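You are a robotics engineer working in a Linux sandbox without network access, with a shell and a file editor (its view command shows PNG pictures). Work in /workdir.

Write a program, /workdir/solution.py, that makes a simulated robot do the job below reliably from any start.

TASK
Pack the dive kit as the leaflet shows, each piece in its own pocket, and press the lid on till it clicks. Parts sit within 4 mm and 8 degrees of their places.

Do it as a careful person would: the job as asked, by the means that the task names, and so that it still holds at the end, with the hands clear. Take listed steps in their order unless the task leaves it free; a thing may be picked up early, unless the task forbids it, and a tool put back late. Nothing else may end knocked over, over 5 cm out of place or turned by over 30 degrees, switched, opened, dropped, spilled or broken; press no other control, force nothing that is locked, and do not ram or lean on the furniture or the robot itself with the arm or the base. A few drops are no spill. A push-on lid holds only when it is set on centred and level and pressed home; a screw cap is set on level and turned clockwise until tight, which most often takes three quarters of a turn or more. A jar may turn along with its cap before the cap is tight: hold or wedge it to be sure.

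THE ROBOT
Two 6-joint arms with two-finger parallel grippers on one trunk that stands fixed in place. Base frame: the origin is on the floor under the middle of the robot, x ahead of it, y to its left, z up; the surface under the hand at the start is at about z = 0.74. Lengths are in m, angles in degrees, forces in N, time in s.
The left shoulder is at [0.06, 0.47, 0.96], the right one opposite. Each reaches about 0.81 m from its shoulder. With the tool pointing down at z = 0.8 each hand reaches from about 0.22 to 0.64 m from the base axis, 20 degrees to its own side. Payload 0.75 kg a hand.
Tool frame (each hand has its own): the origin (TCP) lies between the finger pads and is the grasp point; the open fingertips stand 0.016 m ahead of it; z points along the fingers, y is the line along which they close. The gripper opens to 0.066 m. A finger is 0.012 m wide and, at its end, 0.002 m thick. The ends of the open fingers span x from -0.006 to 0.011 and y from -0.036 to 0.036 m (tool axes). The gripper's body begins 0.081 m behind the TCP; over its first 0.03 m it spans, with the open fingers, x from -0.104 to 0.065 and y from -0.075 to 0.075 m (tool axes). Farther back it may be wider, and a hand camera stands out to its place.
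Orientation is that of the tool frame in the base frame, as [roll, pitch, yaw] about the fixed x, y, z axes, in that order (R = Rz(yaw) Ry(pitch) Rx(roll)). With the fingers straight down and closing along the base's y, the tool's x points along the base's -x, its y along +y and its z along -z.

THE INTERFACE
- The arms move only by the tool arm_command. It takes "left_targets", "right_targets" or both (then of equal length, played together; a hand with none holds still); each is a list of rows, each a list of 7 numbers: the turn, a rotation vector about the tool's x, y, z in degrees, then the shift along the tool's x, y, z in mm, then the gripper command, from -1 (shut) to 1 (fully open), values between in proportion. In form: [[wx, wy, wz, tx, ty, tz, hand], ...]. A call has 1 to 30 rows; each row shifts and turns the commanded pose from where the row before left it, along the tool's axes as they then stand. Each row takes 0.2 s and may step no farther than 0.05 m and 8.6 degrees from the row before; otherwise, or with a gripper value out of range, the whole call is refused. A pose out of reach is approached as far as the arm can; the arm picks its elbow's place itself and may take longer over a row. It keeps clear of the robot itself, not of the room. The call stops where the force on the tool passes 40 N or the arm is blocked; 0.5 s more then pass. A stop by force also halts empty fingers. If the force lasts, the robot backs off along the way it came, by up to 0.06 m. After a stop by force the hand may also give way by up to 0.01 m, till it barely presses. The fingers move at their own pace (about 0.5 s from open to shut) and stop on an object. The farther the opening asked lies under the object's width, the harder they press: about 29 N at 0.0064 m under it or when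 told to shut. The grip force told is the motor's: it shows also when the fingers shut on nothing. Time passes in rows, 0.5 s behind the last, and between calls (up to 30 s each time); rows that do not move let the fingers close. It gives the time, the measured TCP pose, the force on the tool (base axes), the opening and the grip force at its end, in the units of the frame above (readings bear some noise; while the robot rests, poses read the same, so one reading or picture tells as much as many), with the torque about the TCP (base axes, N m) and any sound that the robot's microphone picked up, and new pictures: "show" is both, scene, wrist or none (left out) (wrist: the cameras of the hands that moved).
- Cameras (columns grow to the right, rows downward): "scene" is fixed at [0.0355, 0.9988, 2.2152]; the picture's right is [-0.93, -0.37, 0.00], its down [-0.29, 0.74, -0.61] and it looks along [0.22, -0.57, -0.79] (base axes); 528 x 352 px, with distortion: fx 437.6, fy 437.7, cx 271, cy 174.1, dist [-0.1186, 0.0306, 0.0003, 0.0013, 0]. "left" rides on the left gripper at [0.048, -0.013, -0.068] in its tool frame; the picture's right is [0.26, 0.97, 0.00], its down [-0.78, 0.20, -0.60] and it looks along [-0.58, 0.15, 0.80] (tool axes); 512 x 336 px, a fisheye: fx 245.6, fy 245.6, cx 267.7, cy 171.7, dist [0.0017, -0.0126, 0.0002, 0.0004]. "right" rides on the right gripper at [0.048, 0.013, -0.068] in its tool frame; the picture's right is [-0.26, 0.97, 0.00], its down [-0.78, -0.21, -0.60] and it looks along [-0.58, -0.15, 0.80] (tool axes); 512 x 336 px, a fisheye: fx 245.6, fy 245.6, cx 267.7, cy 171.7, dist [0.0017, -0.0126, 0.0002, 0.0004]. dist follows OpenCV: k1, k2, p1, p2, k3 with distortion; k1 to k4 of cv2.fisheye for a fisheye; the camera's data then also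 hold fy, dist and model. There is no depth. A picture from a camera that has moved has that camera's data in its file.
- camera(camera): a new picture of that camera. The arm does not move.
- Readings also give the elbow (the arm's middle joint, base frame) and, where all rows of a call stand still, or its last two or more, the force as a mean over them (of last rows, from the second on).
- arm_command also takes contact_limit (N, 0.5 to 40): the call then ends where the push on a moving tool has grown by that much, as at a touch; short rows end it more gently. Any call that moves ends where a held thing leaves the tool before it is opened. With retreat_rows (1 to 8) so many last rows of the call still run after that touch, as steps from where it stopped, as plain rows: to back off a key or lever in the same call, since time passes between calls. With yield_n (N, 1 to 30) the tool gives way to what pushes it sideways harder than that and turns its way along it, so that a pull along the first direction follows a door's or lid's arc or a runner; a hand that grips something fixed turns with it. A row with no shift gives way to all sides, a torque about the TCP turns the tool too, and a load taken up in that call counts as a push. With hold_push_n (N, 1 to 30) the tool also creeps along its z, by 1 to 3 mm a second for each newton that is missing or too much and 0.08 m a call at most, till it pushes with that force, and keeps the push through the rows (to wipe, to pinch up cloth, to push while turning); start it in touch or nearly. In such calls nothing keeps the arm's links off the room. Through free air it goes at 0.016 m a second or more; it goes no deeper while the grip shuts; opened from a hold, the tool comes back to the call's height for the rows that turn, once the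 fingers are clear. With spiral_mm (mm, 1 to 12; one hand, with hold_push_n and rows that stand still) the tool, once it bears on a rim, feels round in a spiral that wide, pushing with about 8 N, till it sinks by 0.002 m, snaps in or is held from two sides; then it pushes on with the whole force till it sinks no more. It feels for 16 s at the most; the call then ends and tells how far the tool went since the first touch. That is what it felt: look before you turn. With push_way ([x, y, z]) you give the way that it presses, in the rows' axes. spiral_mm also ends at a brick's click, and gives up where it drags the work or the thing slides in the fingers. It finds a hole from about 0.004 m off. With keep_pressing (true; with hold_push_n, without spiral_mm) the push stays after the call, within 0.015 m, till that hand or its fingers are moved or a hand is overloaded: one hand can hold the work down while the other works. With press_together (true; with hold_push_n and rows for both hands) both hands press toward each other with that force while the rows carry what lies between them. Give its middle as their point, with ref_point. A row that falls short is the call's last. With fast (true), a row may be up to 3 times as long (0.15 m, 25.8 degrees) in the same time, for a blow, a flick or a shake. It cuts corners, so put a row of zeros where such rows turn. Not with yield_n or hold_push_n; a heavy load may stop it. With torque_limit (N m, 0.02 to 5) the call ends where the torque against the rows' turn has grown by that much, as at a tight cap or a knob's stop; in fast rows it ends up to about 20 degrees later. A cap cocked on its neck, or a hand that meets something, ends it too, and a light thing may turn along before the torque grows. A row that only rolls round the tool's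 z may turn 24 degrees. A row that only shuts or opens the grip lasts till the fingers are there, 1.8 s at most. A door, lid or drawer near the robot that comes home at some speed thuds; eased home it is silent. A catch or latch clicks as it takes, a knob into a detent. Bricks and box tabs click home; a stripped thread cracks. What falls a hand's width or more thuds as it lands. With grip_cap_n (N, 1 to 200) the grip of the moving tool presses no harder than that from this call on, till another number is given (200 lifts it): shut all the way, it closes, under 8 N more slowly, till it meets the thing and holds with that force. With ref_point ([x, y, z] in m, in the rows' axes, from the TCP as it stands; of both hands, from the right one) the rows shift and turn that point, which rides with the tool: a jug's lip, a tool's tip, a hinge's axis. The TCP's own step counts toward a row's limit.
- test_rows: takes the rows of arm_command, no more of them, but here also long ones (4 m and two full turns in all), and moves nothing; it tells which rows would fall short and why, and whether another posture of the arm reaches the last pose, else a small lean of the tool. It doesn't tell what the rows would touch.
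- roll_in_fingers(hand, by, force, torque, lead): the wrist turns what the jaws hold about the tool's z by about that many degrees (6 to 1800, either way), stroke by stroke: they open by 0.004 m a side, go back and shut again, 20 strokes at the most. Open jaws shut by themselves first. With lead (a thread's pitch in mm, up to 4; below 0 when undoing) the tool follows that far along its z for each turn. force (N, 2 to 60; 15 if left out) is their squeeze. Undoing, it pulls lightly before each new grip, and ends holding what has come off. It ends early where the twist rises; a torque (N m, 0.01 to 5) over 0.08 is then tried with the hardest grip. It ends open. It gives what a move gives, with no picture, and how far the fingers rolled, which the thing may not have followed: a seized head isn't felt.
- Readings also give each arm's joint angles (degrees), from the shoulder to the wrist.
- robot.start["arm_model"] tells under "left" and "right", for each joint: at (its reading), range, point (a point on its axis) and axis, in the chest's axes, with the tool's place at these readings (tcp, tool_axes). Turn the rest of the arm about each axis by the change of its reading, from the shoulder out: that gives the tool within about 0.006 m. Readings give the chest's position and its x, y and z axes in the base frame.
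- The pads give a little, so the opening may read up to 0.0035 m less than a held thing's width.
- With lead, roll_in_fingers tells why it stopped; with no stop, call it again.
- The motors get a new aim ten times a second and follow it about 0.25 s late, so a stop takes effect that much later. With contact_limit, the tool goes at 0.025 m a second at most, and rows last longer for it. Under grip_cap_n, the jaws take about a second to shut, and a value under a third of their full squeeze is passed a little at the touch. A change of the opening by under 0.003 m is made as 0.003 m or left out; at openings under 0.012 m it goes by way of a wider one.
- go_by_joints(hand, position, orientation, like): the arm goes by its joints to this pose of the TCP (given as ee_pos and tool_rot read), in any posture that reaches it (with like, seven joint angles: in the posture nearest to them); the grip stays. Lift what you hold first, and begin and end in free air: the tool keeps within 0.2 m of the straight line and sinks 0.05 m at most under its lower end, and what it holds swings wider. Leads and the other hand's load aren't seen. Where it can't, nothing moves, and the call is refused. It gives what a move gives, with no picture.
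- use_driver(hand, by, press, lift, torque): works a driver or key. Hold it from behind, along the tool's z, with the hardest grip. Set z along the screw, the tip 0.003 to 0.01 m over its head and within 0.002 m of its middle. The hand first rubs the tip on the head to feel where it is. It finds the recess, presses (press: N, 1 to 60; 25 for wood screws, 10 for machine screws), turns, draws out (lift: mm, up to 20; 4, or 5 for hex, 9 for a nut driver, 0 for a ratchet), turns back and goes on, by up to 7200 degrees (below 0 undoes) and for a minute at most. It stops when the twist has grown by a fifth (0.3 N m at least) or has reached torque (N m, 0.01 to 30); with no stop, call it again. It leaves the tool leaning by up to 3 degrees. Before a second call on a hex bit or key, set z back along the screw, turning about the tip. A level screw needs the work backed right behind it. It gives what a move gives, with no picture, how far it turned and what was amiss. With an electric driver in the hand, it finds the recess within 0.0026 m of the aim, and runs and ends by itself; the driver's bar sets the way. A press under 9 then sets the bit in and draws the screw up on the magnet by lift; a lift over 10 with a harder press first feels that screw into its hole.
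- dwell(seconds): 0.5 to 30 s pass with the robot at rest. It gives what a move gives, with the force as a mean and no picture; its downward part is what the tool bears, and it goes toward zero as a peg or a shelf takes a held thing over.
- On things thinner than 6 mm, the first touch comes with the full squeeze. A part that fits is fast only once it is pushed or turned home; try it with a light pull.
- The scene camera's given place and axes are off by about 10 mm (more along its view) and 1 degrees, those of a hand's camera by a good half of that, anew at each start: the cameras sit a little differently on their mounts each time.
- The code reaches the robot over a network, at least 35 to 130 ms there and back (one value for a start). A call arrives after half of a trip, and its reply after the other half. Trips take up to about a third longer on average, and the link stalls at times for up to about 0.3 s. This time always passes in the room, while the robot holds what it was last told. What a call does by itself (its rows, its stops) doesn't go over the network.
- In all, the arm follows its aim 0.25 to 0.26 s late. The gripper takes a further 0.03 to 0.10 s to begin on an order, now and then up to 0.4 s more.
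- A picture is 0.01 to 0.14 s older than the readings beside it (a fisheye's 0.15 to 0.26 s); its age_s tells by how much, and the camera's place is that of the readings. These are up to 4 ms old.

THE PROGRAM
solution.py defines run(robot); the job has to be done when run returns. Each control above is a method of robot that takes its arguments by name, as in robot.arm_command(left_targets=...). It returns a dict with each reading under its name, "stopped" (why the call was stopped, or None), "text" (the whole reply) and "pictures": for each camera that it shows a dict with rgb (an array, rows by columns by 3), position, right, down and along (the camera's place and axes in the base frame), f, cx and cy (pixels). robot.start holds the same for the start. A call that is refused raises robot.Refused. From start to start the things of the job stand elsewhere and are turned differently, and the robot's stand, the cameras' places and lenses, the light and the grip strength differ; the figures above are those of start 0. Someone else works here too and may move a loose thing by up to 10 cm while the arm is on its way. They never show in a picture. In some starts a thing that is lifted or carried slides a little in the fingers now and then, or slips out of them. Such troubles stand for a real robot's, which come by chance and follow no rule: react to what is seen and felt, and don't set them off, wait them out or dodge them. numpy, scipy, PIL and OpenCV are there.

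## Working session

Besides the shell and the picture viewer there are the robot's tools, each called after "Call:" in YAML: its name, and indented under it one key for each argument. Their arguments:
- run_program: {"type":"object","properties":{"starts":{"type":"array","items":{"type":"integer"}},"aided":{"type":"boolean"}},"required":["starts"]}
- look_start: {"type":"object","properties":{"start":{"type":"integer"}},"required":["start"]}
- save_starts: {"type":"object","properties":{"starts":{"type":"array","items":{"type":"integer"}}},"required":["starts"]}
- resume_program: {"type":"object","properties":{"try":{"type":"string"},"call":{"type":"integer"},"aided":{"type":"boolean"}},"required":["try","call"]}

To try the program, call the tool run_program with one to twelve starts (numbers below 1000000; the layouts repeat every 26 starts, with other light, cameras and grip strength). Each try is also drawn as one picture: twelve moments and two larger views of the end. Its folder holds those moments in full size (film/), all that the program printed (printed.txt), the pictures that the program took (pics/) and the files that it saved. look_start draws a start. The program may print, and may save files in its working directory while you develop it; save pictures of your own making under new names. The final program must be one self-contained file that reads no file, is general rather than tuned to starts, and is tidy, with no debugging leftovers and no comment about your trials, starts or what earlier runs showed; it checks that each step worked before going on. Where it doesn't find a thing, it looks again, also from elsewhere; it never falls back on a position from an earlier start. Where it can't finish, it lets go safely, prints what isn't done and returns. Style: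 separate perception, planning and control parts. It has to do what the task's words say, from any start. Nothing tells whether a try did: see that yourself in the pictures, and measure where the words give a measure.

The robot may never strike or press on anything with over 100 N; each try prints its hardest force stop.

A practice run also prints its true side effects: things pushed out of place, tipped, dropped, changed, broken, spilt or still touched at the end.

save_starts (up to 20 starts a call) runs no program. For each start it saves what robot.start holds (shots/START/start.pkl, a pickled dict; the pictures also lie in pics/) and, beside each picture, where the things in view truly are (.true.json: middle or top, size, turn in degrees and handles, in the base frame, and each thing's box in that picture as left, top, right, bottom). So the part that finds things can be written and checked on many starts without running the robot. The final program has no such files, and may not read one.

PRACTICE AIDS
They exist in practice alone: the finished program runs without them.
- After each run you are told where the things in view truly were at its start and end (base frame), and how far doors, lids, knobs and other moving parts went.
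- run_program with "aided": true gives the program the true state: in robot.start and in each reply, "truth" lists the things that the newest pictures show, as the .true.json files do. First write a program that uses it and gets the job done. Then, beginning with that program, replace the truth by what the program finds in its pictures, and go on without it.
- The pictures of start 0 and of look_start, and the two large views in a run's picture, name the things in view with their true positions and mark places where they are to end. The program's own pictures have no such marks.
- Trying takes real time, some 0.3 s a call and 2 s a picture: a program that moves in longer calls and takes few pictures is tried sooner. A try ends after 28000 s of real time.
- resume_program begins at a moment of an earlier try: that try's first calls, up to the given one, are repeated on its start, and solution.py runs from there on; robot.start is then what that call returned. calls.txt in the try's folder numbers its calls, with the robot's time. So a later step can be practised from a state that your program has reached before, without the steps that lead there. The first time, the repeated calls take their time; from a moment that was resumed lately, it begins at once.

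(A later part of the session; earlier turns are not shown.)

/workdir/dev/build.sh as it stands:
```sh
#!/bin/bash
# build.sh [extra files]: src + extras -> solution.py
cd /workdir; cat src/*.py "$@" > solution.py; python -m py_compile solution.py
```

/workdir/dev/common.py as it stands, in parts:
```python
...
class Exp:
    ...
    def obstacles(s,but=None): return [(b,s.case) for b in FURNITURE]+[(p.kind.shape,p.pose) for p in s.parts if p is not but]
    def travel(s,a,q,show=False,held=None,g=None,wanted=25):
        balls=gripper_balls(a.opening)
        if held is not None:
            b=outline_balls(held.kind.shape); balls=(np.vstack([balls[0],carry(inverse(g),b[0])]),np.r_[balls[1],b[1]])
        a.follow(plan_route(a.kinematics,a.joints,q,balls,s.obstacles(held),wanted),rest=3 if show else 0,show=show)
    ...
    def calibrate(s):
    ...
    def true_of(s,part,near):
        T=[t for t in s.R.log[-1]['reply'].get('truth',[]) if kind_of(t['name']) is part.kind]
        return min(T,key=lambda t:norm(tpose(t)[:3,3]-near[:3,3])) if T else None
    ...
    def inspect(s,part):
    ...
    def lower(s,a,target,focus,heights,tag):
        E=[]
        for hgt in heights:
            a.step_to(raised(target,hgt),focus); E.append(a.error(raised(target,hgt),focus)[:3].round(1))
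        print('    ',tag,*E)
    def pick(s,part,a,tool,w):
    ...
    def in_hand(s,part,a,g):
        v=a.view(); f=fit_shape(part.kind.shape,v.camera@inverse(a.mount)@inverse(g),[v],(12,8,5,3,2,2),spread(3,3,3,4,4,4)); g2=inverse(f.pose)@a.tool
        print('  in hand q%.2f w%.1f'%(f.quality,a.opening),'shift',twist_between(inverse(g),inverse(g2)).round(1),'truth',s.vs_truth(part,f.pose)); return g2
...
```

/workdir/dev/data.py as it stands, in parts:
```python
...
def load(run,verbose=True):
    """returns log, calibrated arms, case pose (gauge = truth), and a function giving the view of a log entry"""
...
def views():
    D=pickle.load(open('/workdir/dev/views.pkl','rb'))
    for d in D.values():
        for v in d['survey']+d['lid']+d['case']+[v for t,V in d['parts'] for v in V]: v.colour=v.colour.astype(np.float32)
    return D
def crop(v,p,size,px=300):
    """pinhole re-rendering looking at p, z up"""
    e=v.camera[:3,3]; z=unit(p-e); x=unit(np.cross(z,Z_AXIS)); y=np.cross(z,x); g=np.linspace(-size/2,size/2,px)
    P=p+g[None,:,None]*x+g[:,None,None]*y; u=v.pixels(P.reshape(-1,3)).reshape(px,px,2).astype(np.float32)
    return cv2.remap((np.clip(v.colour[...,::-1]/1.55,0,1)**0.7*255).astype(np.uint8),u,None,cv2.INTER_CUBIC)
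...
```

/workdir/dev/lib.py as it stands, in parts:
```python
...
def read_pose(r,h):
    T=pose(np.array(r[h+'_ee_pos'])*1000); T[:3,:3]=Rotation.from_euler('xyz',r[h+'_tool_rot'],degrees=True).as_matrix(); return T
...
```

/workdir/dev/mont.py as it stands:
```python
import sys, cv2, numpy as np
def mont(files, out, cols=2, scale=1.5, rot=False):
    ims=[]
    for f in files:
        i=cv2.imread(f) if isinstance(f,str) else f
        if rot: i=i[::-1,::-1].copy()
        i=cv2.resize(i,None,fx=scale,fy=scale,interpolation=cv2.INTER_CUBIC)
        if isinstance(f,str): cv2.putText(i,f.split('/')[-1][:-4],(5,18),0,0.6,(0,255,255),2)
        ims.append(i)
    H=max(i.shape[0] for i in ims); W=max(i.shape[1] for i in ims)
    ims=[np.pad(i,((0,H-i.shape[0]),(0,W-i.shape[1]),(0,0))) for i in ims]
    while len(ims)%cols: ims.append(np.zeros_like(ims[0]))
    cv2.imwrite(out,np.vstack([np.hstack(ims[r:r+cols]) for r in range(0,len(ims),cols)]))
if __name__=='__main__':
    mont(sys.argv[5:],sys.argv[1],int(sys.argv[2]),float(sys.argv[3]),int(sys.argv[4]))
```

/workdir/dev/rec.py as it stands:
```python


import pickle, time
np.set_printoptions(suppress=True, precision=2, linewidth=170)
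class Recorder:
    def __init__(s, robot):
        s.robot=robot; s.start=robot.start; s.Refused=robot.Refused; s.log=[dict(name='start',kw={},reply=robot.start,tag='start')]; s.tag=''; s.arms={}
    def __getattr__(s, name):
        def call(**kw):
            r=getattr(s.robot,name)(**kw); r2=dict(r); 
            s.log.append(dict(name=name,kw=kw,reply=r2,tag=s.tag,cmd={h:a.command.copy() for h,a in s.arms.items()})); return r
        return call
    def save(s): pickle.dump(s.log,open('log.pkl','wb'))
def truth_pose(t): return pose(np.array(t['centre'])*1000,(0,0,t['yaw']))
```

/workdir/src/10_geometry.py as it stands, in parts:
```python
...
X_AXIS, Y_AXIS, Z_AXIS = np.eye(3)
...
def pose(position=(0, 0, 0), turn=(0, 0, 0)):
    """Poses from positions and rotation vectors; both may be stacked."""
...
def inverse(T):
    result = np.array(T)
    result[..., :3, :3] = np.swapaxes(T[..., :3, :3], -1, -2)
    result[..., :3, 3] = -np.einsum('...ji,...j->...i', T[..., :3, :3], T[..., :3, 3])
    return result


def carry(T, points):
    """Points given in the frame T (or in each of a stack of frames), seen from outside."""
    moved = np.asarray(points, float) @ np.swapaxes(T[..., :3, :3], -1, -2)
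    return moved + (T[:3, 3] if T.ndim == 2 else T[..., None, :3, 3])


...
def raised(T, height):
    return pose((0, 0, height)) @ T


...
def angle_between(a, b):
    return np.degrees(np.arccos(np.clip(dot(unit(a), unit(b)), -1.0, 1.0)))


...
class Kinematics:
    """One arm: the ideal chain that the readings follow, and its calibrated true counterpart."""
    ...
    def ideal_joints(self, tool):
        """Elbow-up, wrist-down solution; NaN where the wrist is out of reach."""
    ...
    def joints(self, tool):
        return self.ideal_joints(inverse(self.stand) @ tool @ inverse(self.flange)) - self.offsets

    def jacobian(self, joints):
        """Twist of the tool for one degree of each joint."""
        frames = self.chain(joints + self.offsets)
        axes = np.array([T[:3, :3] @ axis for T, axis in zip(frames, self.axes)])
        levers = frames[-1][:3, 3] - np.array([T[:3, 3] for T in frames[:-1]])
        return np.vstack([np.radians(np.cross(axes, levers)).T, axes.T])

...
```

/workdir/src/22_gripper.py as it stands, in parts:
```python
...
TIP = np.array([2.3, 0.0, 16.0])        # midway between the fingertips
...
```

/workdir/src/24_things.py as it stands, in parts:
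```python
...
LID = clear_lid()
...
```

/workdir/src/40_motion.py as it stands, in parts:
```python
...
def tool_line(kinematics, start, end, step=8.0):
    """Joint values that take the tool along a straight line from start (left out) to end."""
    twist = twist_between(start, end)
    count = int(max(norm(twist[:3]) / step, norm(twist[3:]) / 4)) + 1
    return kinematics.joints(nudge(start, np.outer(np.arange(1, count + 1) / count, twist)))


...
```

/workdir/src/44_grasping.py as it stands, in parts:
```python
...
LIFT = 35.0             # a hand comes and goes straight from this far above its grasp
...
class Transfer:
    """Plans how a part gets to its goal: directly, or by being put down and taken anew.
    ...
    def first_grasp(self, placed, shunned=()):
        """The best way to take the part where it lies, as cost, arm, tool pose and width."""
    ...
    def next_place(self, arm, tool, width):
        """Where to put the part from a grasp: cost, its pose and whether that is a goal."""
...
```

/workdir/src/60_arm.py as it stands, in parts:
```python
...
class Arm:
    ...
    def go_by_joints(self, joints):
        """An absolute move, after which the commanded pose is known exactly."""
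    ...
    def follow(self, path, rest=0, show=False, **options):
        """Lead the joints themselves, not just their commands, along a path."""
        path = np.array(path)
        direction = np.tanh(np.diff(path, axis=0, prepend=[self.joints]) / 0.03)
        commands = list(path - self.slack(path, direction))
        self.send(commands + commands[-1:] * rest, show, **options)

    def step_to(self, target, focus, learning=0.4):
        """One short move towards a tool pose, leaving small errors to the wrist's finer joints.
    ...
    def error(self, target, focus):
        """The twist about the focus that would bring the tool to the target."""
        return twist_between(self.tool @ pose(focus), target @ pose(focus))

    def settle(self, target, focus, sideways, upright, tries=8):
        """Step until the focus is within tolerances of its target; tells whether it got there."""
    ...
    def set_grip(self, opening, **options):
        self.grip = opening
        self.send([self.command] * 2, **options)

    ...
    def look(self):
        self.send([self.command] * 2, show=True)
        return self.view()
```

View /workdir/view/a.png

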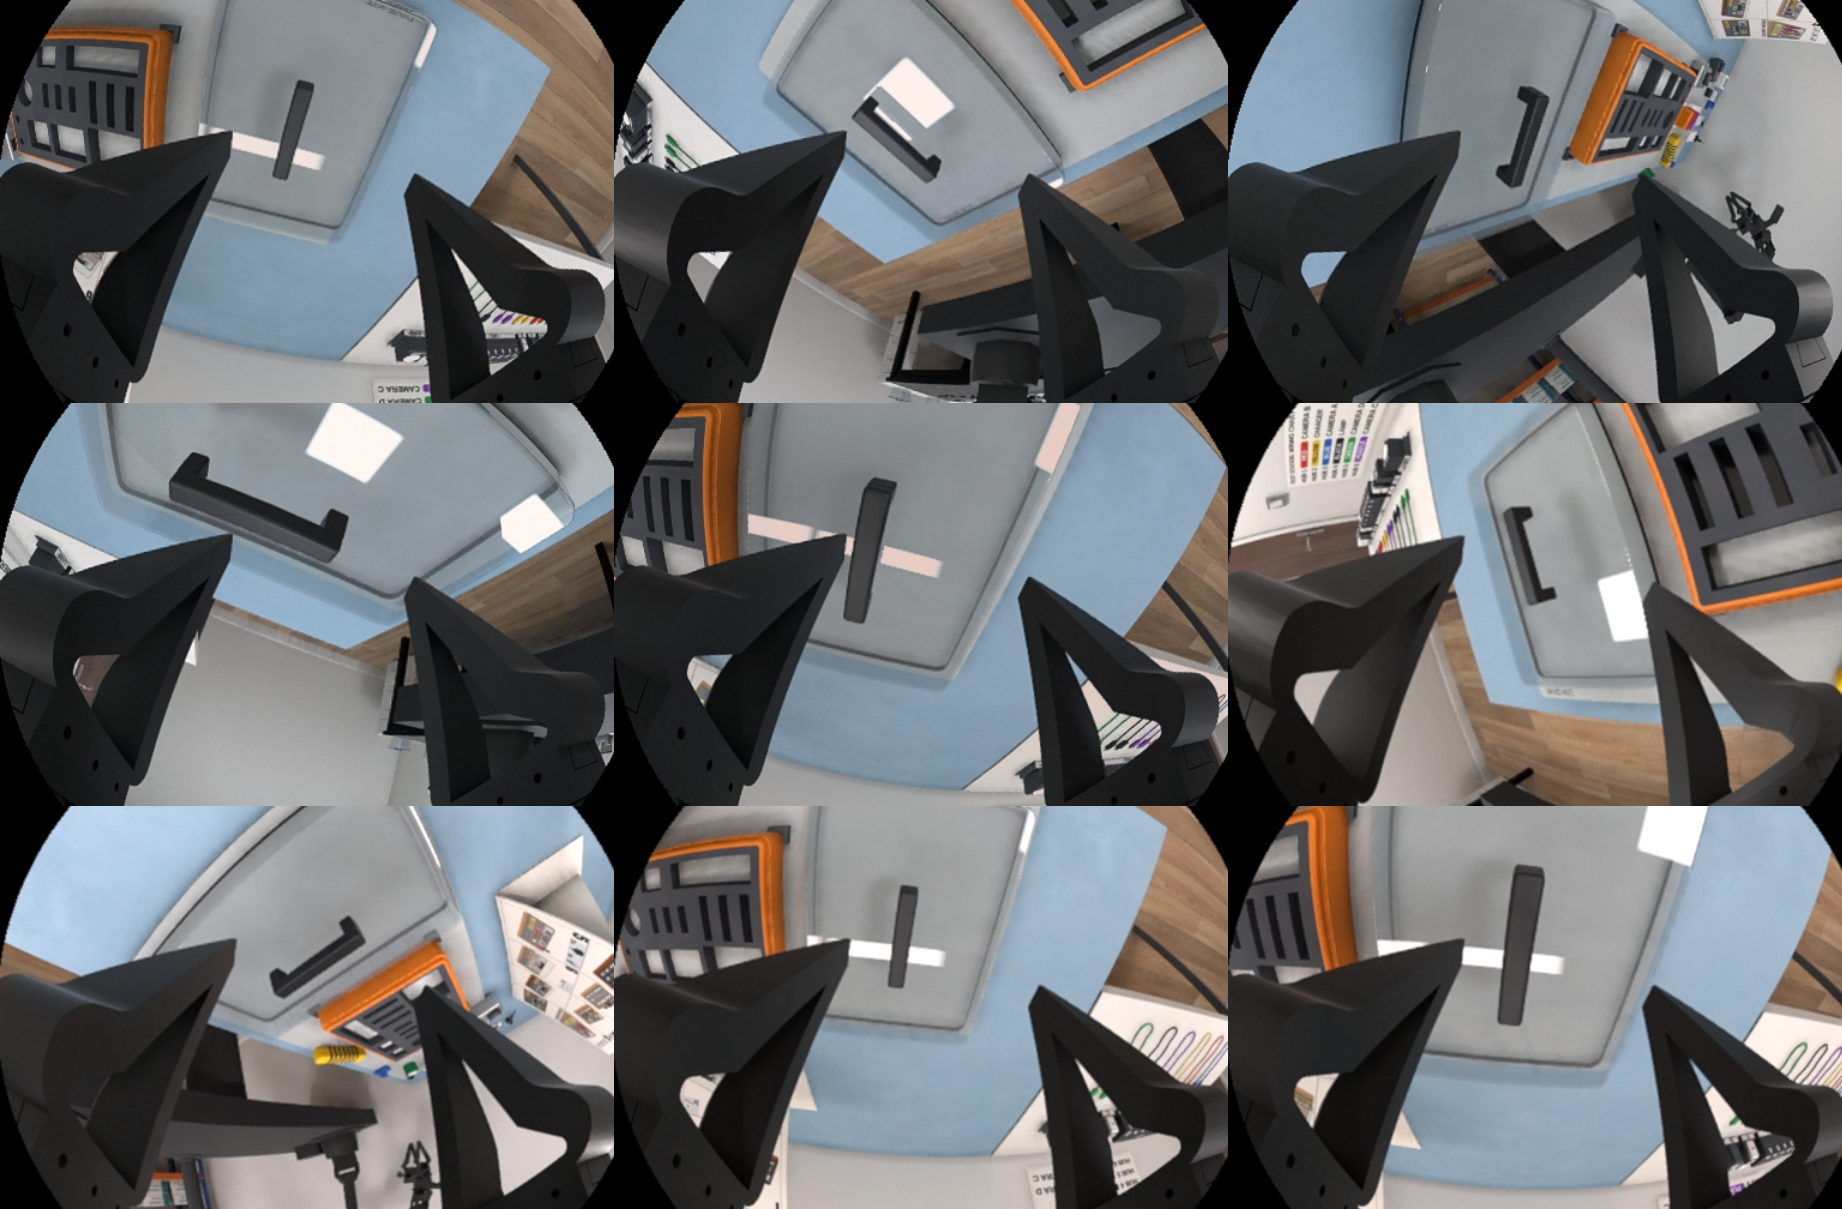

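```bash
cd /workdir && cat > dev/e9.py <<'E'
def run(robot):
    e=Exp(robot); R=e.R
    try:
        e.calibrate()
        part=[p for p in e.parts if p.kind is LID][0]; e.inspect(part)
        goal=e.case@pose((0,0,31))
        tr=Transfer(LID,goal@LID.twins,np.zeros(2),list(e.arms.values()),e.case,e.obstacles(part))
        c,a,tool,w=tr.first_grasp(part.pose); print(' leg',a.side,'cost %.1f tilt %.0f'%(c,angle_between(tool[:3,2],-Z_AXIS)),'tip',carry(inverse(part.pose)@tool,TIP),'axis',(inverse(part.pose)@tool)[:3,2])
        g=e.pick(part,a,tool,w); c,P,ok=tr.next_place(a,g,w); print('to',ok,c,P[:3,3],angle_between((P@g)[:3,2],-Z_AXIS),a.kinematics.joints(P@g))
        a.follow(tool_line(a.kinematics,a.tool,raised(a.tool,30)),rest=2,show=True); g=e.in_hand(part,a,g)
        R.tag='place'; e.travel(a,a.kinematics.joints(raised(P@g,LIFT)),True,part,g,15); g=e.in_hand(part,a,g); a.go_by_joints(a.command)
        tool=P@g; focus=inverse(g)[:3,3]
        def truth():
            t=e.true_of(part,P); return None if t is None else (np.array(t['centre'])*1000-e.case[:3,3],t['yaw'],t['tilt'])
        e.lower(a,tool,focus,(28,21,14,8),'down'); a.settle(raised(tool,6),focus,0.5,1.5); a.look(); g=e.in_hand(part,a,g); tool=P@g
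        for h in np.arange(3,-40,-3.):
            a.step_to(raised(tool,h),focus,0.0); a.look()
            print('h',h,'z',(a.tool@inverse(g))[2,3].round(1)-788,a.error(raised(tool,h),focus),a.force,truth(),[x for x in a.reply['text'].split('\n') if 'sound' in x.lower() or 'click' in x.lower() or 'hear' in x.lower()],'call',len(R.log))
            if 'click' in a.reply['text']: print(a.reply['text'],list(a.reply)); break
        a.step_to(a.tool,focus,0.0); a.set_grip(40); a.set_grip(40); a.follow(tool_line(a.kinematics,a.tool,raised(a.tool,60)),rest=2,show=True); print(truth())
    except Blocked as x: print('BLOCKED',x,a.reply['text'])
    finally: R.save(); print('.'*1500)
E
dev/build.sh dev/rec.py dev/common.py dev/e9.py
```

```text
(no output)
```

Call:
run_program:
  starts: [0]
  aided: true

```text
start 0: the program ran to its end; ended at 192 s after 96 calls; force stops 0; side effects: none; picture: runs/014_start0/film.png
truly, at the start (base frame, m): silver housing middle [0.61, -0.19, 0.768], turned -85.0 degrees; kit camera middle [0.65, -0.32, 0.763], turned 18.0 degrees; twin charger middle [0.64, -0.449, 0.762], turned 1.0 degrees; yellow float middle [0.389, -0.279, 0.762], turned -156.0 degrees; green dive light middle [0.315, -0.2, 0.76], turned -167.0 degrees; blue buckle middle [0.337, -0.359, 0.761], turned -178.0 degrees; blue buckle middle [0.553, -0.474, 0.758], turned 36.0 degrees; red filter middle [0.5, -0.21, 0.774], turned 0.0 degrees; purple filter middle [0.5, -0.24, 0.774], turned 0.0 degrees; orange filter middle [0.5, -0.18, 0.774], turned 0.0 degrees; white battery middle [0.583, -0.376, 0.765], turned -4.0 degrees; white battery middle [0.5, -0.315, 0.769], turned 0.0 degrees; white battery middle [0.5, -0.345, 0.769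], turned 0.0 degrees; black knob screw middle [0.411, -0.587, 0.762], turned 22.0 degrees; black knob screw middle [0.482, -0.464, 0.761], turned 173.0 degrees; clear case lid middle [0.475, 0.325, 0.779], turned 1.0 degrees
truly, at the end (base frame, m): silver housing middle [0.61, -0.19, 0.768], turned -85.0 degrees; kit camera middle [0.65, -0.32, 0.763], turned 18.0 degrees; twin charger middle [0.64, -0.449, 0.762], turned 1.0 degrees; yellow float middle [0.389, -0.279, 0.762], turned -156.0 degrees; green dive light middle [0.315, -0.2, 0.76], turned -167.0 degrees; blue buckle middle [0.337, -0.359, 0.761], turned -179.0 degrees; blue buckle middle [0.553, -0.475, 0.758], turned 36.0 degrees; red filter middle [0.5, -0.21, 0.774], turned 0.0 degrees; purple filter middle [0.5, -0.24, 0.774], turned 0.0 degrees; orange filter middle [0.5, -0.18, 0.774], turned 0.0 degrees; white battery middle [0.583, -0.376, 0.765], turned -4.0 degrees; white battery middle [0.5, -0.315, 0.769], turned 0.0 degrees; white battery middle [0.5, -0.345, 0.769], turned 0.0 degrees; black knob screw middle [0.411, -0.587, 0.762], turned 22.0 degrees; black knob screw middle [0.482, -0.464, 0.761], turned 173.0 degrees; clear case lid middle [0.515, 0.028, 0.815], turned 90.0 degrees
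.   4.7 14.7] (array([ 4., -1., 27.]), 90.0, 2) [] call 79
h -21.0 z 31.600000000000023 [ -5.81   4.41 -21.5    1.75   1.23  -0.39] [ 2.   2.1 17.2] (array([ 4., -1., 27.]), 90.0, 2) [] call 81
h -24.0 z 31.600000000000023 [ -5.99   4.66 -24.51   1.84   1.22  -0.29] [-4.2  7.4 17.3] (array([ 5., -1., 27.]), 90.0, 2) [] call 83
h -27.0 z 31.5 [ -6.33   4.81 -27.44   1.94   1.29  -0.24] [-5.4  8.9 21.2] (array([ 5., -1., 27.]), 90.0, 2) [] call 85
h -30.0 z 31.5 [ -6.47   4.91 -30.45   1.95   1.38  -0.19] [-7.5 12.6 23. ] (array([ 5., -2., 27.]), 90.0, 2) [] call 87
h -33.0 z 31.5 [ -6.6    4.86 -33.49   2.07   1.63  -0.03] [-6.7 10.7 25.1] (array([ 5., -2., 27.]), 90.0, 2) [] call 89
h -36.0 z 29.799999999999955 [ -7.16   6.09 -34.7    2.4    2.04  -0.08] [-9.5 11.3 22. ] (array([ 5., -2., 27.]), 90.0, 2) [] call 91
h -39.0 z 29.600000000000023 [ -7.26   6.1  -37.55   2.19   1.88  -0.08] [-17.2  17.4  20.8] (array([ 5., -2., 27.]), 90.0, 2) [] call 93
(array([ 5., -2., 27.]), 90.0, 2)
.........................................................................................................................................................................................................................................................................................................................................................................................................................................................................................................................................................................................................................................................................................................................................................................................................................................................................................................................................................................................................................................................................................................................................................................................................................................................................................................................................................................................................................................................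...................................................................................................
```

```bash
cd /workdir && cut -c1-220 runs/014_start0/printed.txt | head -40; ls runs/014_start0/pics | tail -30 | tr '\n' ' '
```

```text
misfit [0.5 0.2 0.3 0.4 0.2 0.4 0.6 0.7 0.4 0.8 0.5 0.4 0.4 0.5 0.5 0.7 0.5 0.9] 104.6
  seen q0.74 [-0.4 -0.2 -0.3] yaw -0.7 tilt 0.9/0
 leg left cost 1.9 tilt 30 tip [ 0.   0.  25.5] axis [-0.5   0.   -0.87]
  hover q0.80 [ 0.6  0.4 -1. ] yaw -0.5 tilt 1.7/0
     down [-0.2  0.3  0.7] [ 0.1  0.6 -1. ] [-1.8  1.2 -2. ] [-0.2 -0.1 -0.3] [0.7 0.  0.4]
  closed True [ 0.69  0.01  0.43 -0.45 -0.12  0.06] w 15.5 of 15.6 27.8 [ 0.59  0.11  0.53 -0.45 -0.12  0.06]
  in hand q0.78 w15.5 shift [ 1.6 -0.7 -1.2  1.3  1.7  0.4] truth [-0.  -0.5  0.9] yaw -0.1 tilt 1.3/1
to True 0.18423065156277008 [510.  30. 819.] 28.446607167727027 [ 35.89  53.47  48.1   26.49  66.42 114.29]
  in hand q0.85 w15.5 shift [-0.5  0.5  1.1 -0.8 -1.  -0. ] truth [-0.1  0.6 -0.5] yaw -0.7 tilt 0.7/2
  in hand q0.93 w15.5 shift [ 0.4  0.8 -1.  -1.5  0.8 -1.3] truth [-1.3  0.   0.8] yaw -0.0 tilt 2.5/1
     down [ 4.  -2.  15.2] [ 2.7 -3.3 12.4] [ 0.3 -1.9  4.7] [ 1.  -2.5  2.4]
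  in hand q0.82 w15.5 shift [ 3.8  0.5 -2.5 -1.7  0.3 -0.9] truth [-1.6 -2.2  4.8] yaw -0.1 tilt 2.0/1
h 3.0 z 38.0 [-1.21  2.25 -3.98  0.6   0.09 -0.52] [ 15.9 -11.3  -1.7] (array([ 2.,  0., 34.]), 90.0, 2) [] call 65
h 0.0 z 36.89999999999998 [-1.69  2.08 -5.89  0.69  0.08 -0.42] [-8.3  6.2  2.4] (array([ 2.,  0., 32.]), 90.0, 1) [] call 67
h -3.0 z 36.60000000000002 [-1.81  1.98 -8.59  0.69  0.08 -0.52] [-2.8  3.   4.8] (array([ 2.,  0., 32.]), 90.0, 1) [] call 69
h -6.0 z 34.60000000000002 [-2.65  1.65 -9.6   0.69  0.08 -0.72] [-4.7  4.3  4.8] (array([ 3.,  1., 30.]), 90.0, 0) [] call 71
h -9.0 z 32.60000000000002 [ -3.99   2.51 -10.53   1.3    0.48  -0.56] [ 3.2 -0.9  8.6] (array([ 3.,  0., 28.]), 90.0, 2) [] call 73
h -12.0 z 32.5 [ -4.23   2.75 -13.46   1.4    0.56  -0.51] [ 1.4  0.9 10.7] (array([ 3.,  0., 28.]), 90.0, 2) [] call 75
h -15.0 z 32.60000000000002 [ -4.33   2.96 -16.56   1.4    0.56  -0.51] [-6.1  7.4  9.5] (array([ 3.,  0., 28.]), 90.0, 2) [] call 77
h -18.0 z 31.600000000000023 [ -5.39   3.81 -18.54   1.53   0.98  -0.54] [-1.   4.7 14.7] (array([ 4., -1., 27.]), 90.0, 2) [] call 79
h -21.0 z 31.600000000000023 [ -5.81   4.41 -21.5    1.75   1.23  -0.39] [ 2.   2.1 17.2] (array([ 4., -1., 27.]), 90.0, 2) [] call 81
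h -24.0 z 31.600000000000023 [ -5.99   4.66 -24.51   1.84   1.22  -0.29] [-4.2  7.4 17.3] (array([ 5., -1., 27.]), 90.0, 2) [] call 83
h -27.0 z 31.5 [ -6.33   4.81 -27.44   1.94   1.29  -0.24] [-5.4  8.9 21.2] (array([ 5., -1., 27.]), 90.0, 2) [] call 85
h -30.0 z 31.5 [ -6.47   4.91 -30.45   1.95   1.38  -0.19] [-7.5 12.6 23. ] (array([ 5., -2., 27.]), 90.0, 2) [] call 87
h -33.0 z 31.5 [ -6.6    4.86 -33.49   2.07   1.63  -0.03] [-6.7 10.7 25.1] (array([ 5., -2., 27.]), 90.0, 2) [] call 89
h -36.0 z 29.799999999999955 [ -7.16   6.09 -34.7    2.4    2.04  -0.08] [-9.5 11.3 22. ] (array([ 5., -2., 27.]), 90.0, 2) [] call 91
h -39.0 z 29.600000000000023 [ -7.26   6.1  -37.55   2.19   1.88  -0.08] [-17.2  17.4  20.8] (array([ 5., -2., 27.]), 90.0, 2) [] call 93
(array([ 5., -2., 27.]), 90.0, 2)
............................................................................................................................................................................................................................
088_left.json 088_left.png 090_left.json 090_left.png 093_left.json 093_left.png 095_left.json 095_left.png 097_left.json 097_left.png 099_left.json 099_left.png 101_left.json 101_left.png 104_left.json 104_left.png 106_left.json 106_left.png 108_left.json 108_left.png 110_left.json 110_left.png 113_left.json 113_left.png 115_left.json 115_left.png 117_left.json 117_left.png 121_left.json 121_left.png 
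```

```bash
cd /workdir && ls runs/014_start0/film; python dev/mont.py view/a.png 3 1.2 0 runs/014_start0/pics/{084,088,093,101,117,121}_left.png; tail -12 runs/014_start0/calls.txt | cut -c1-200
```

```text
00_0s.png
01_12s.png
02_30s.png
03_42s.png
04_61s.png
05_76s.png
06_99s.png
07_111s.png
08_135s.png
09_153s.png
10_180s.png
11_192s.png
85 178.2 s arm_command
86 179.2 s arm_command
87 180.4 s arm_command
88 181.4 s arm_command
89 182.6 s arm_command
90 183.6 s arm_command
91 184.8 s arm_command
92 185.8 s arm_command
93 187.1 s arm_command
94 188.3 s arm_command
95 189.3 s arm_command
96 191.9 s arm_command
```

View /workdir/view/a.png

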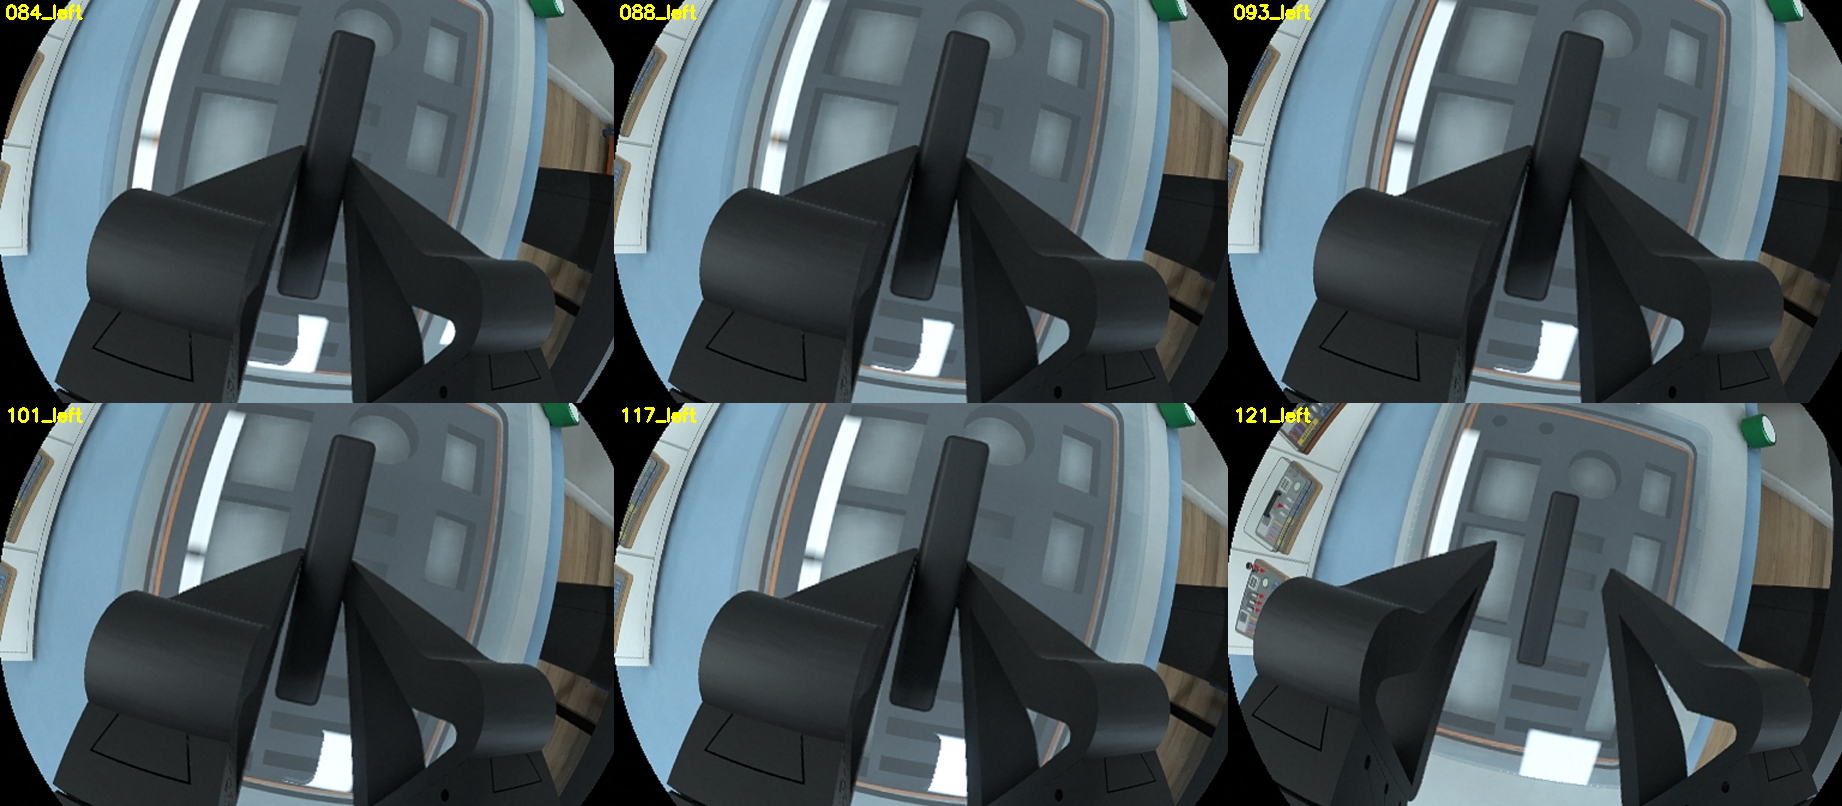

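View /workdir/runs/014_start0/film.png

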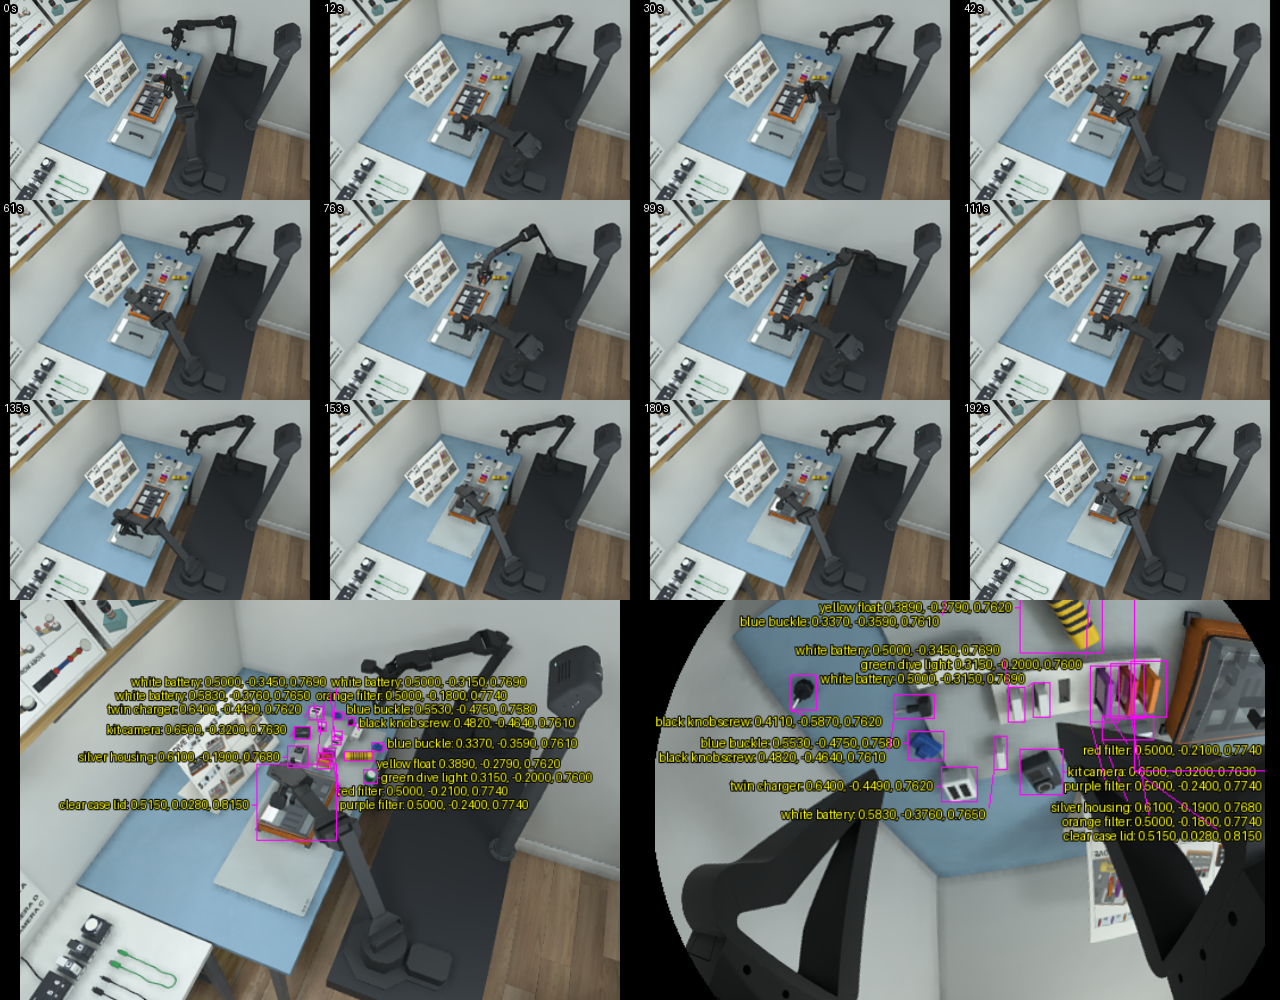

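```bash
cd /workdir && cat > dev/t11.py <<'E'
from lib import *
for run in ('014_start0','013_start0'):
  log=pickle.load(open(f'/workdir/runs/{run}/log.pkl','rb'))
  for h in ('left','right'):
    K=Kinematics(h); L=[l for l in log[2:] if h+'_targets' in l['kw']]
    C=np.array([l['cmd'][h] for l in L]); Q=np.array([K.ideal_joints(read_pose(l['reply'],h)) for l in L]); tau=[]
    for l,q in zip(L,Q):
        J=K.jacobian(q); tau.append(np.degrees(J[:3]).T@l['reply'][h+'_contact_force']/1000+J[3:].T@l['reply'][h+'_wrist_torque'])
    tau=np.array(tau); E=Q-C
    print(run,h,len(L))
    for j in range(6):
        k=np.polyfit(tau[:,j],E[:,j],1); print('  ',j,'deg/Nm %.3f off %.2f'%tuple(k),'res %.2f sd %.2f sdtau %.2f'%(np.std(E[:,j]-np.polyval(k,tau[:,j])),np.std(E[:,j]),np.std(tau[:,j])))
    if run[:3]=='014' and h=='left':
        for l,e,t in list(zip(L,E,tau))[-60::2]: print(l['tag'],e,t,np.array(l['reply'][h+'_contact_force']))
  del log
E
cd dev; python t11.py
```

```text
014_start0 left 75
   0 deg/Nm -0.125 off -0.32 res 1.47 sd 1.47 sdtau 1.05
   1 deg/Nm 0.200 off 0.82 res 1.57 sd 1.86 sdtau 4.99
   2 deg/Nm 0.238 off 0.80 res 2.36 sd 2.49 sdtau 3.36
   3 deg/Nm -0.975 off 0.72 res 3.93 sd 3.95 sdtau 0.40
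   4 deg/Nm -0.068 off 0.08 res 1.31 sd 1.32 sdtau 2.16
   5 deg/Nm 17.230 off 2.02 res 15.19 sd 15.24 sdtau 0.07
case [ 0.35  2.46 -0.05 -0.52  0.33  0.57] [ 0.37 -0.23 -4.14  0.1  -2.53 -0.05] [ 12.2 -10.7  -0.3]
case [-0.13  1.31  0.44 -0.   -0.33 -0.34] [ 0.22  0.21 -2.39 -0.05 -1.64 -0.03] [ 8.  -3.  -0.1]
inspect [ 0.14  0.33  0.6  -0.3  -0.12  0.55] [ 1.48  1.55  4.3  -0.45  2.81  0.05] [-16.5   1.   -0.3]
pick [-0.16  0.57  0.21 -0.    0.07 -0.13] [ 0.35  1.94  4.78 -0.18  2.97 -0.05] [-18.3   5.2  -0.5]
pick [-0.08  1.46  0.11  0.02 -0.12 -0.38] [-0.22 -1.13 -2.8   0.24 -1.68 -0.01] [10.4 -3.   0.1]
pick [ 0.02 -0.    0.39  0.27 -0.31  0.19] [-0.38 -1.87 -1.44  0.03 -0.04 -0.05] [ 3.6 -0.2  3.6]
pick [ 0.08  0.19  0.45 -0.09 -0.08 -0.04] [-0.47 -0.42  1.57 -0.22  1.79 -0.03] [-6.4  3.3  3.6]
pick [ 0.09  0.23  0.4  -0.09 -0.07 -0.03] [-0.43 -2.35 -1.22 -0.11  0.34  0.02] [1.7 0.5 5. ]
pick [ 0.04  3.02  1.49 -0.21 -0.75 -0.37] [-0.11  3.86  1.65 -0.25 -1.03 -0.04] [-0.8  0.5 -9.1]
place [-0.07  3.75  0.07  0.08  0.21 -0.03] [-2.89  1.05 -4.3  -0.19 -4.83  0.04] [ 22.8 -15.   -5.4]
place [ 0.06  1.74  0.57 -0.74  0.25  0.31] [-0.71 -0.11 -2.39  0.05 -2.17 -0.  ] [10.5 -8.1 -1.4]
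place [ 0.04  0.65  0.8  -0.31 -0.12 -0.2 ] [-0.33  0.15  0.01 -0.2   0.05 -0.02] [ 1.1 -0.1  0. ]
place [ 0.07  0.87  0.52 -0.38  0.4   0.23] [ 1.5   4.01  6.34 -0.53  4.21  0.09] [-18.   13.4  -3.1]
place [-0.1   2.76  0.1   0.03  0.24  0.59] [-3.05 -1.55 -4.75  0.12 -3.53  0.13] [ 18.7 -10.6  -0.1]
place [0.   0.38 0.14 0.11 0.19 0.47] [ 0.7  -0.65  1.51  0.25  1.68  0.19] [-7.9  5.6  2.7]
place [ 0.05  0.16 -0.02 -0.23  0.49  0.87] [ 0.07 -2.57 -0.48  0.38  0.96  0.14] [-2.9  2.8  5.6]
place [ 0.    0.13 -0.16 -0.41  0.61  1.  ] [ 0.38 -1.83  0.54  0.39  1.63  0.15] [-5.3  4.5  5. ]
place [-0.07 -0.06  0.21 -0.12 -0.04  0.5 ] [-1.19 -5.12 -3.46  0.52 -0.64  0.1 ] [ 4.4 -1.1  8.5]
place [-0.36 -0.22  0.08  0.51  0.26  0.18] [-1.3  -6.25 -4.11  0.65 -0.71  0.05] [ 4.6 -0.9 10.3]
place [-0.37 -0.41 -0.17  0.38  0.66  0.4 ] [-0.16 -4.55 -0.62  0.41  1.76  0.04] [-6.1  6.7  9.8]
place [-0.29 -0.61 -0.09  0.26  0.32  0.41] [-1.42 -7.66 -3.3   0.49  0.52 -0.03] [-1.7  5.3 13.8]
place [-0.32 -0.8  -0.24  0.39  0.51  0.18] [-1.69 -9.32 -5.3   0.77 -0.51 -0.04] [ 2.8  1.8 15.6]
place [-0.32 -1.08 -0.26  0.37  0.65  0.31] [-1.25 -8.88 -3.37  0.6   1.05 -0.07] [-4.   7.3 16.4]
place [-0.32 -1.31 -0.38  0.24  0.92  0.42] [ -1.43 -11.61  -4.63   0.86   1.07   0.  ] [-4.9  8.4 21.1]
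place [-0.34 -1.6  -0.38  0.25  1.1   0.43] [ -1.46 -11.92  -4.11   0.83   1.71   0.01] [-7.4 10.9 22.3]
place [-0.35 -1.93 -0.24  0.26  1.09  0.23] [ -1.77 -14.78  -6.19   1.06   1.07  -0.08] [-5.3  9.8 26.5]
place [-0.3  -2.23  0.21  0.52  0.5  -0.17] [ -1.41 -13.3   -4.9    0.89   1.33  -0.12] [-8.2 11.4 24. ]
place [-0.24 -2.37  0.32  0.27  0.5  -0.08] [-0.47 -9.94 -0.66  0.51  3.7  -0.04] [-18.   18.4  20.7]
place [-0.    1.81  0.81 -0.2   0.22 -0.03] [-0.92 -1.25 -2.28  0.06 -1.52  0.01] [ 7.  -4.6  0.7]
place [ 0.02  1.73  0.99 -0.09 -0.33 -0.26] [-1.17 -0.3  -2.5   0.08 -2.05  0.02] [10.3 -7.  -1.4]
014_start0 right 17
   0 deg/Nm 0.027 off -0.04 res 0.18 sd 0.18 sdtau 1.10
   1 deg/Nm -0.274 off 1.52 res 0.89 sd 0.93 sdtau 0.94
   2 deg/Nm 0.103 off 0.38 res 0.27 sd 0.45 sdtau 3.43
   3 deg/Nm 0.603 off 0.09 res 0.21 sd 0.26 sdtau 0.25
   4 deg/Nm -0.042 off 0.05 res 0.16 sd 0.20 sdtau 2.59
   5 deg/Nm 0.429 off 0.03 res 0.20 sd 0.20 sdtau 0.04
013_start0 left 159
   0 deg/Nm 0.318 off 0.01 res 2.54 sd 2.55 sdtau 0.85
   1 deg/Nm 0.027 off 0.47 res 3.23 sd 3.23 sdtau 2.15
   2 deg/Nm 0.277 off 0.72 res 2.56 sd 2.67 sdtau 2.76
   3 deg/Nm -0.394 off -0.12 res 4.77 sd 4.77 sdtau 0.24
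   4 deg/Nm -0.093 off -0.07 res 1.80 sd 1.81 sdtau 1.86
   5 deg/Nm 135.761 off 1.45 res 16.79 sd 17.60 sdtau 0.04
013_start0 right 445
   0 deg/Nm 0.033 off 0.01 res 0.98 sd 0.99 sdtau 0.96
   1 deg/Nm 0.228 off 0.84 res 1.30 sd 1.37 sdtau 1.85
   2 deg/Nm 0.078 off 0.32 res 0.84 sd 0.86 sdtau 2.63
   3 deg/Nm -0.102 off -0.04 res 2.06 sd 2.07 sdtau 0.29
   4 deg/Nm 0.007 off 0.05 res 0.79 sd 0.79 sdtau 1.92
   5 deg/Nm 0.011 off -0.09 res 6.72 sd 6.72 sdtau 0.04
```

```bash
cd /workdir && cat > dev/t12.py <<'E'
from data import *
D=views(); ims=[]
for s in D:
    for t,V in D[s]['parts']:
        if 'battery' in t['name']:
            for v in V: ims.append(crop(v,np.array(t['centre'])*1000,70,200))
while len(ims)%9: ims.append(0*ims[0])
cv2.imwrite('/workdir/view/a.png',np.vstack([np.hstack(ims[i:i+9]) for i in range(0,len(ims),9)]))
E
cd dev; python t12.py; grep -n "== battery" -A14 ../runs/013_start0/printed.txt | cut -c1-200 | grep -v "  in [0-9]"
```

```text
289:== battery call 561
290-  seen q0.50 [0.2 2.  0.7] yaw 0.4 tilt 8.5/0
291- leg right cost 3.5 tilt 49 tip [ 0.  -0.   9.5]
292-  hover q0.74 [1.4 2.2 0.6] yaw 0.4 tilt 9.7/0
293-     down [1.9 0.2 1.5] [-1.   0.4 -0.4] [-1.2 -0.2 -0.7] [-0.2  0.3 -0.3] [-0.4  0.2 -0.4]
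294-  closed True [-0.36  0.2  -0.42  0.03  0.21 -0.07] w 31.0 of 32.0 26.4 [-0.86 -0.15 -0.43 -0.06  0.33 -0.11]
295-  in hand q0.44 w31.0 shift [ 0.9  0.   1.1 -0.1  4.1 -0.1] truth [0.8 3.9 0. ] yaw -0.2 tilt 13.9/0
296-  to True 1.6 [496.  52. 789.]
297-  in hand q0.52 w31.0 shift [-0.5 -1.3  1.1  0.8 -0.3  0.3] truth [-2.5  3.6 -1.9] yaw 0.3 tilt 0.9/14
298-  case q0.82 [ 0.32  0.41 -0.04  0.02 -0.07 -0.02]
299-     down [1.4 0.7 2.6] [ 0.6  0.5 -0.2] [ 0.2 -0.1 -0.8]
300-  settled True 0 [ 0.23 -0.09 -1.29 -0.13 -0.09 -0.1 ]
303-STALL
--
306:== battery call 584
307-  seen q0.85 [ 0.1 -0.4  0.1] yaw 0.4 tilt 0.1/0
308- leg right cost 2.7 tilt 35 tip [0.  0.  9.5]
309-  hover q0.83 [ 0.  -0.4 -0. ] yaw -0.1 tilt 0.2/0
310-     down [ 1.2 -1.   0.9] [-0.8 -1.9  0.2] [ 1.4 -0.2  1.3] [0.9 0.1 1. ] [-0.1  0.2 -1. ]
311-  closed True [-0.11  0.22 -0.97 -0.02 -0.11 -0.02] w 31.0 of 32.0 25.8 [-0.31 -0.11 -1.08 -0.04  0.06  0.06]
312-  in hand q0.42 w31.0 shift [ 3.6 -1.2 -1.2 -0.  -2.7 -0.1] truth [ 0.9 -2.2  2.7] yaw -0.0 tilt 2.4/0
313-  to True 0.6 [496.  24. 789.]
314-  in hand q0.34 w31.0 shift [-2.8 -0.  -1.2 -0.1  1.3  0.2] truth [-0.5 -0.9  2.9] yaw 0.3 tilt 0.8/2
315-  case q0.84 [ 0.42  0.32 -0.   -0.1  -0.05  0.02]
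316-     down [0.7 0.6 2. ] [-0.   0.7  0.9] [0.5 0.7 1.3]
317-  settled True 7 [-0.    0.16  0.64 -0.01  0.16 -0.07]
320-STALL
--
323:== battery call 615
324-  seen q0.80 [ 0.6 -0.7  0.3] yaw -0.5 tilt 1.8/0
325- leg right cost 1.3 tilt 25 tip [-0.  -0.   6.5]
326-  hover q0.77 [ 0.5 -0.4  0.1] yaw -0.4 tilt 1.6/0
327-     down [-0.  -1.  -2.3] [ 1.6 -0.5  0.9] [-0.6 -0.4  0.9] [-1.8 -0.8 -2.1] [-1.1 -0.2 -2. ]
328-  closed True [-0.5  -0.1  -1.    0.22  0.19 -0.03] w 9.9 of 11.0 28.7 [ 0.33  0.11 -1.    0.25 -0.21 -0.  ]
329-  in hand q0.72 w9.9 shift [ 0.8 -0.8  0.6  3.8 -1.1  1.5] truth [ 0.6 -0.4 -0.8] yaw -0.1 tilt 5.8/1
330-  to True 1.5 [496.  -4. 789.]
331-  in hand q0.79 w9.9 shift [ 1.3 -0.2 -0.3 -1.3  5.5 -0.1] truth [0.8 0.4 1.2] yaw -0.0 tilt 5.4/5
332-  case q0.84 [ 0.4  -0.33  0.15 -0.16  0.02  0.05]
333-     down [1.3 1.1 3.2] [1.4 0.8 4.6] [-0.8 -1.  -1.3]
334-  settled True 8 [ 0.13 -0.11  0.39 -0.02  0.04 -0.26]
337-STALL
```

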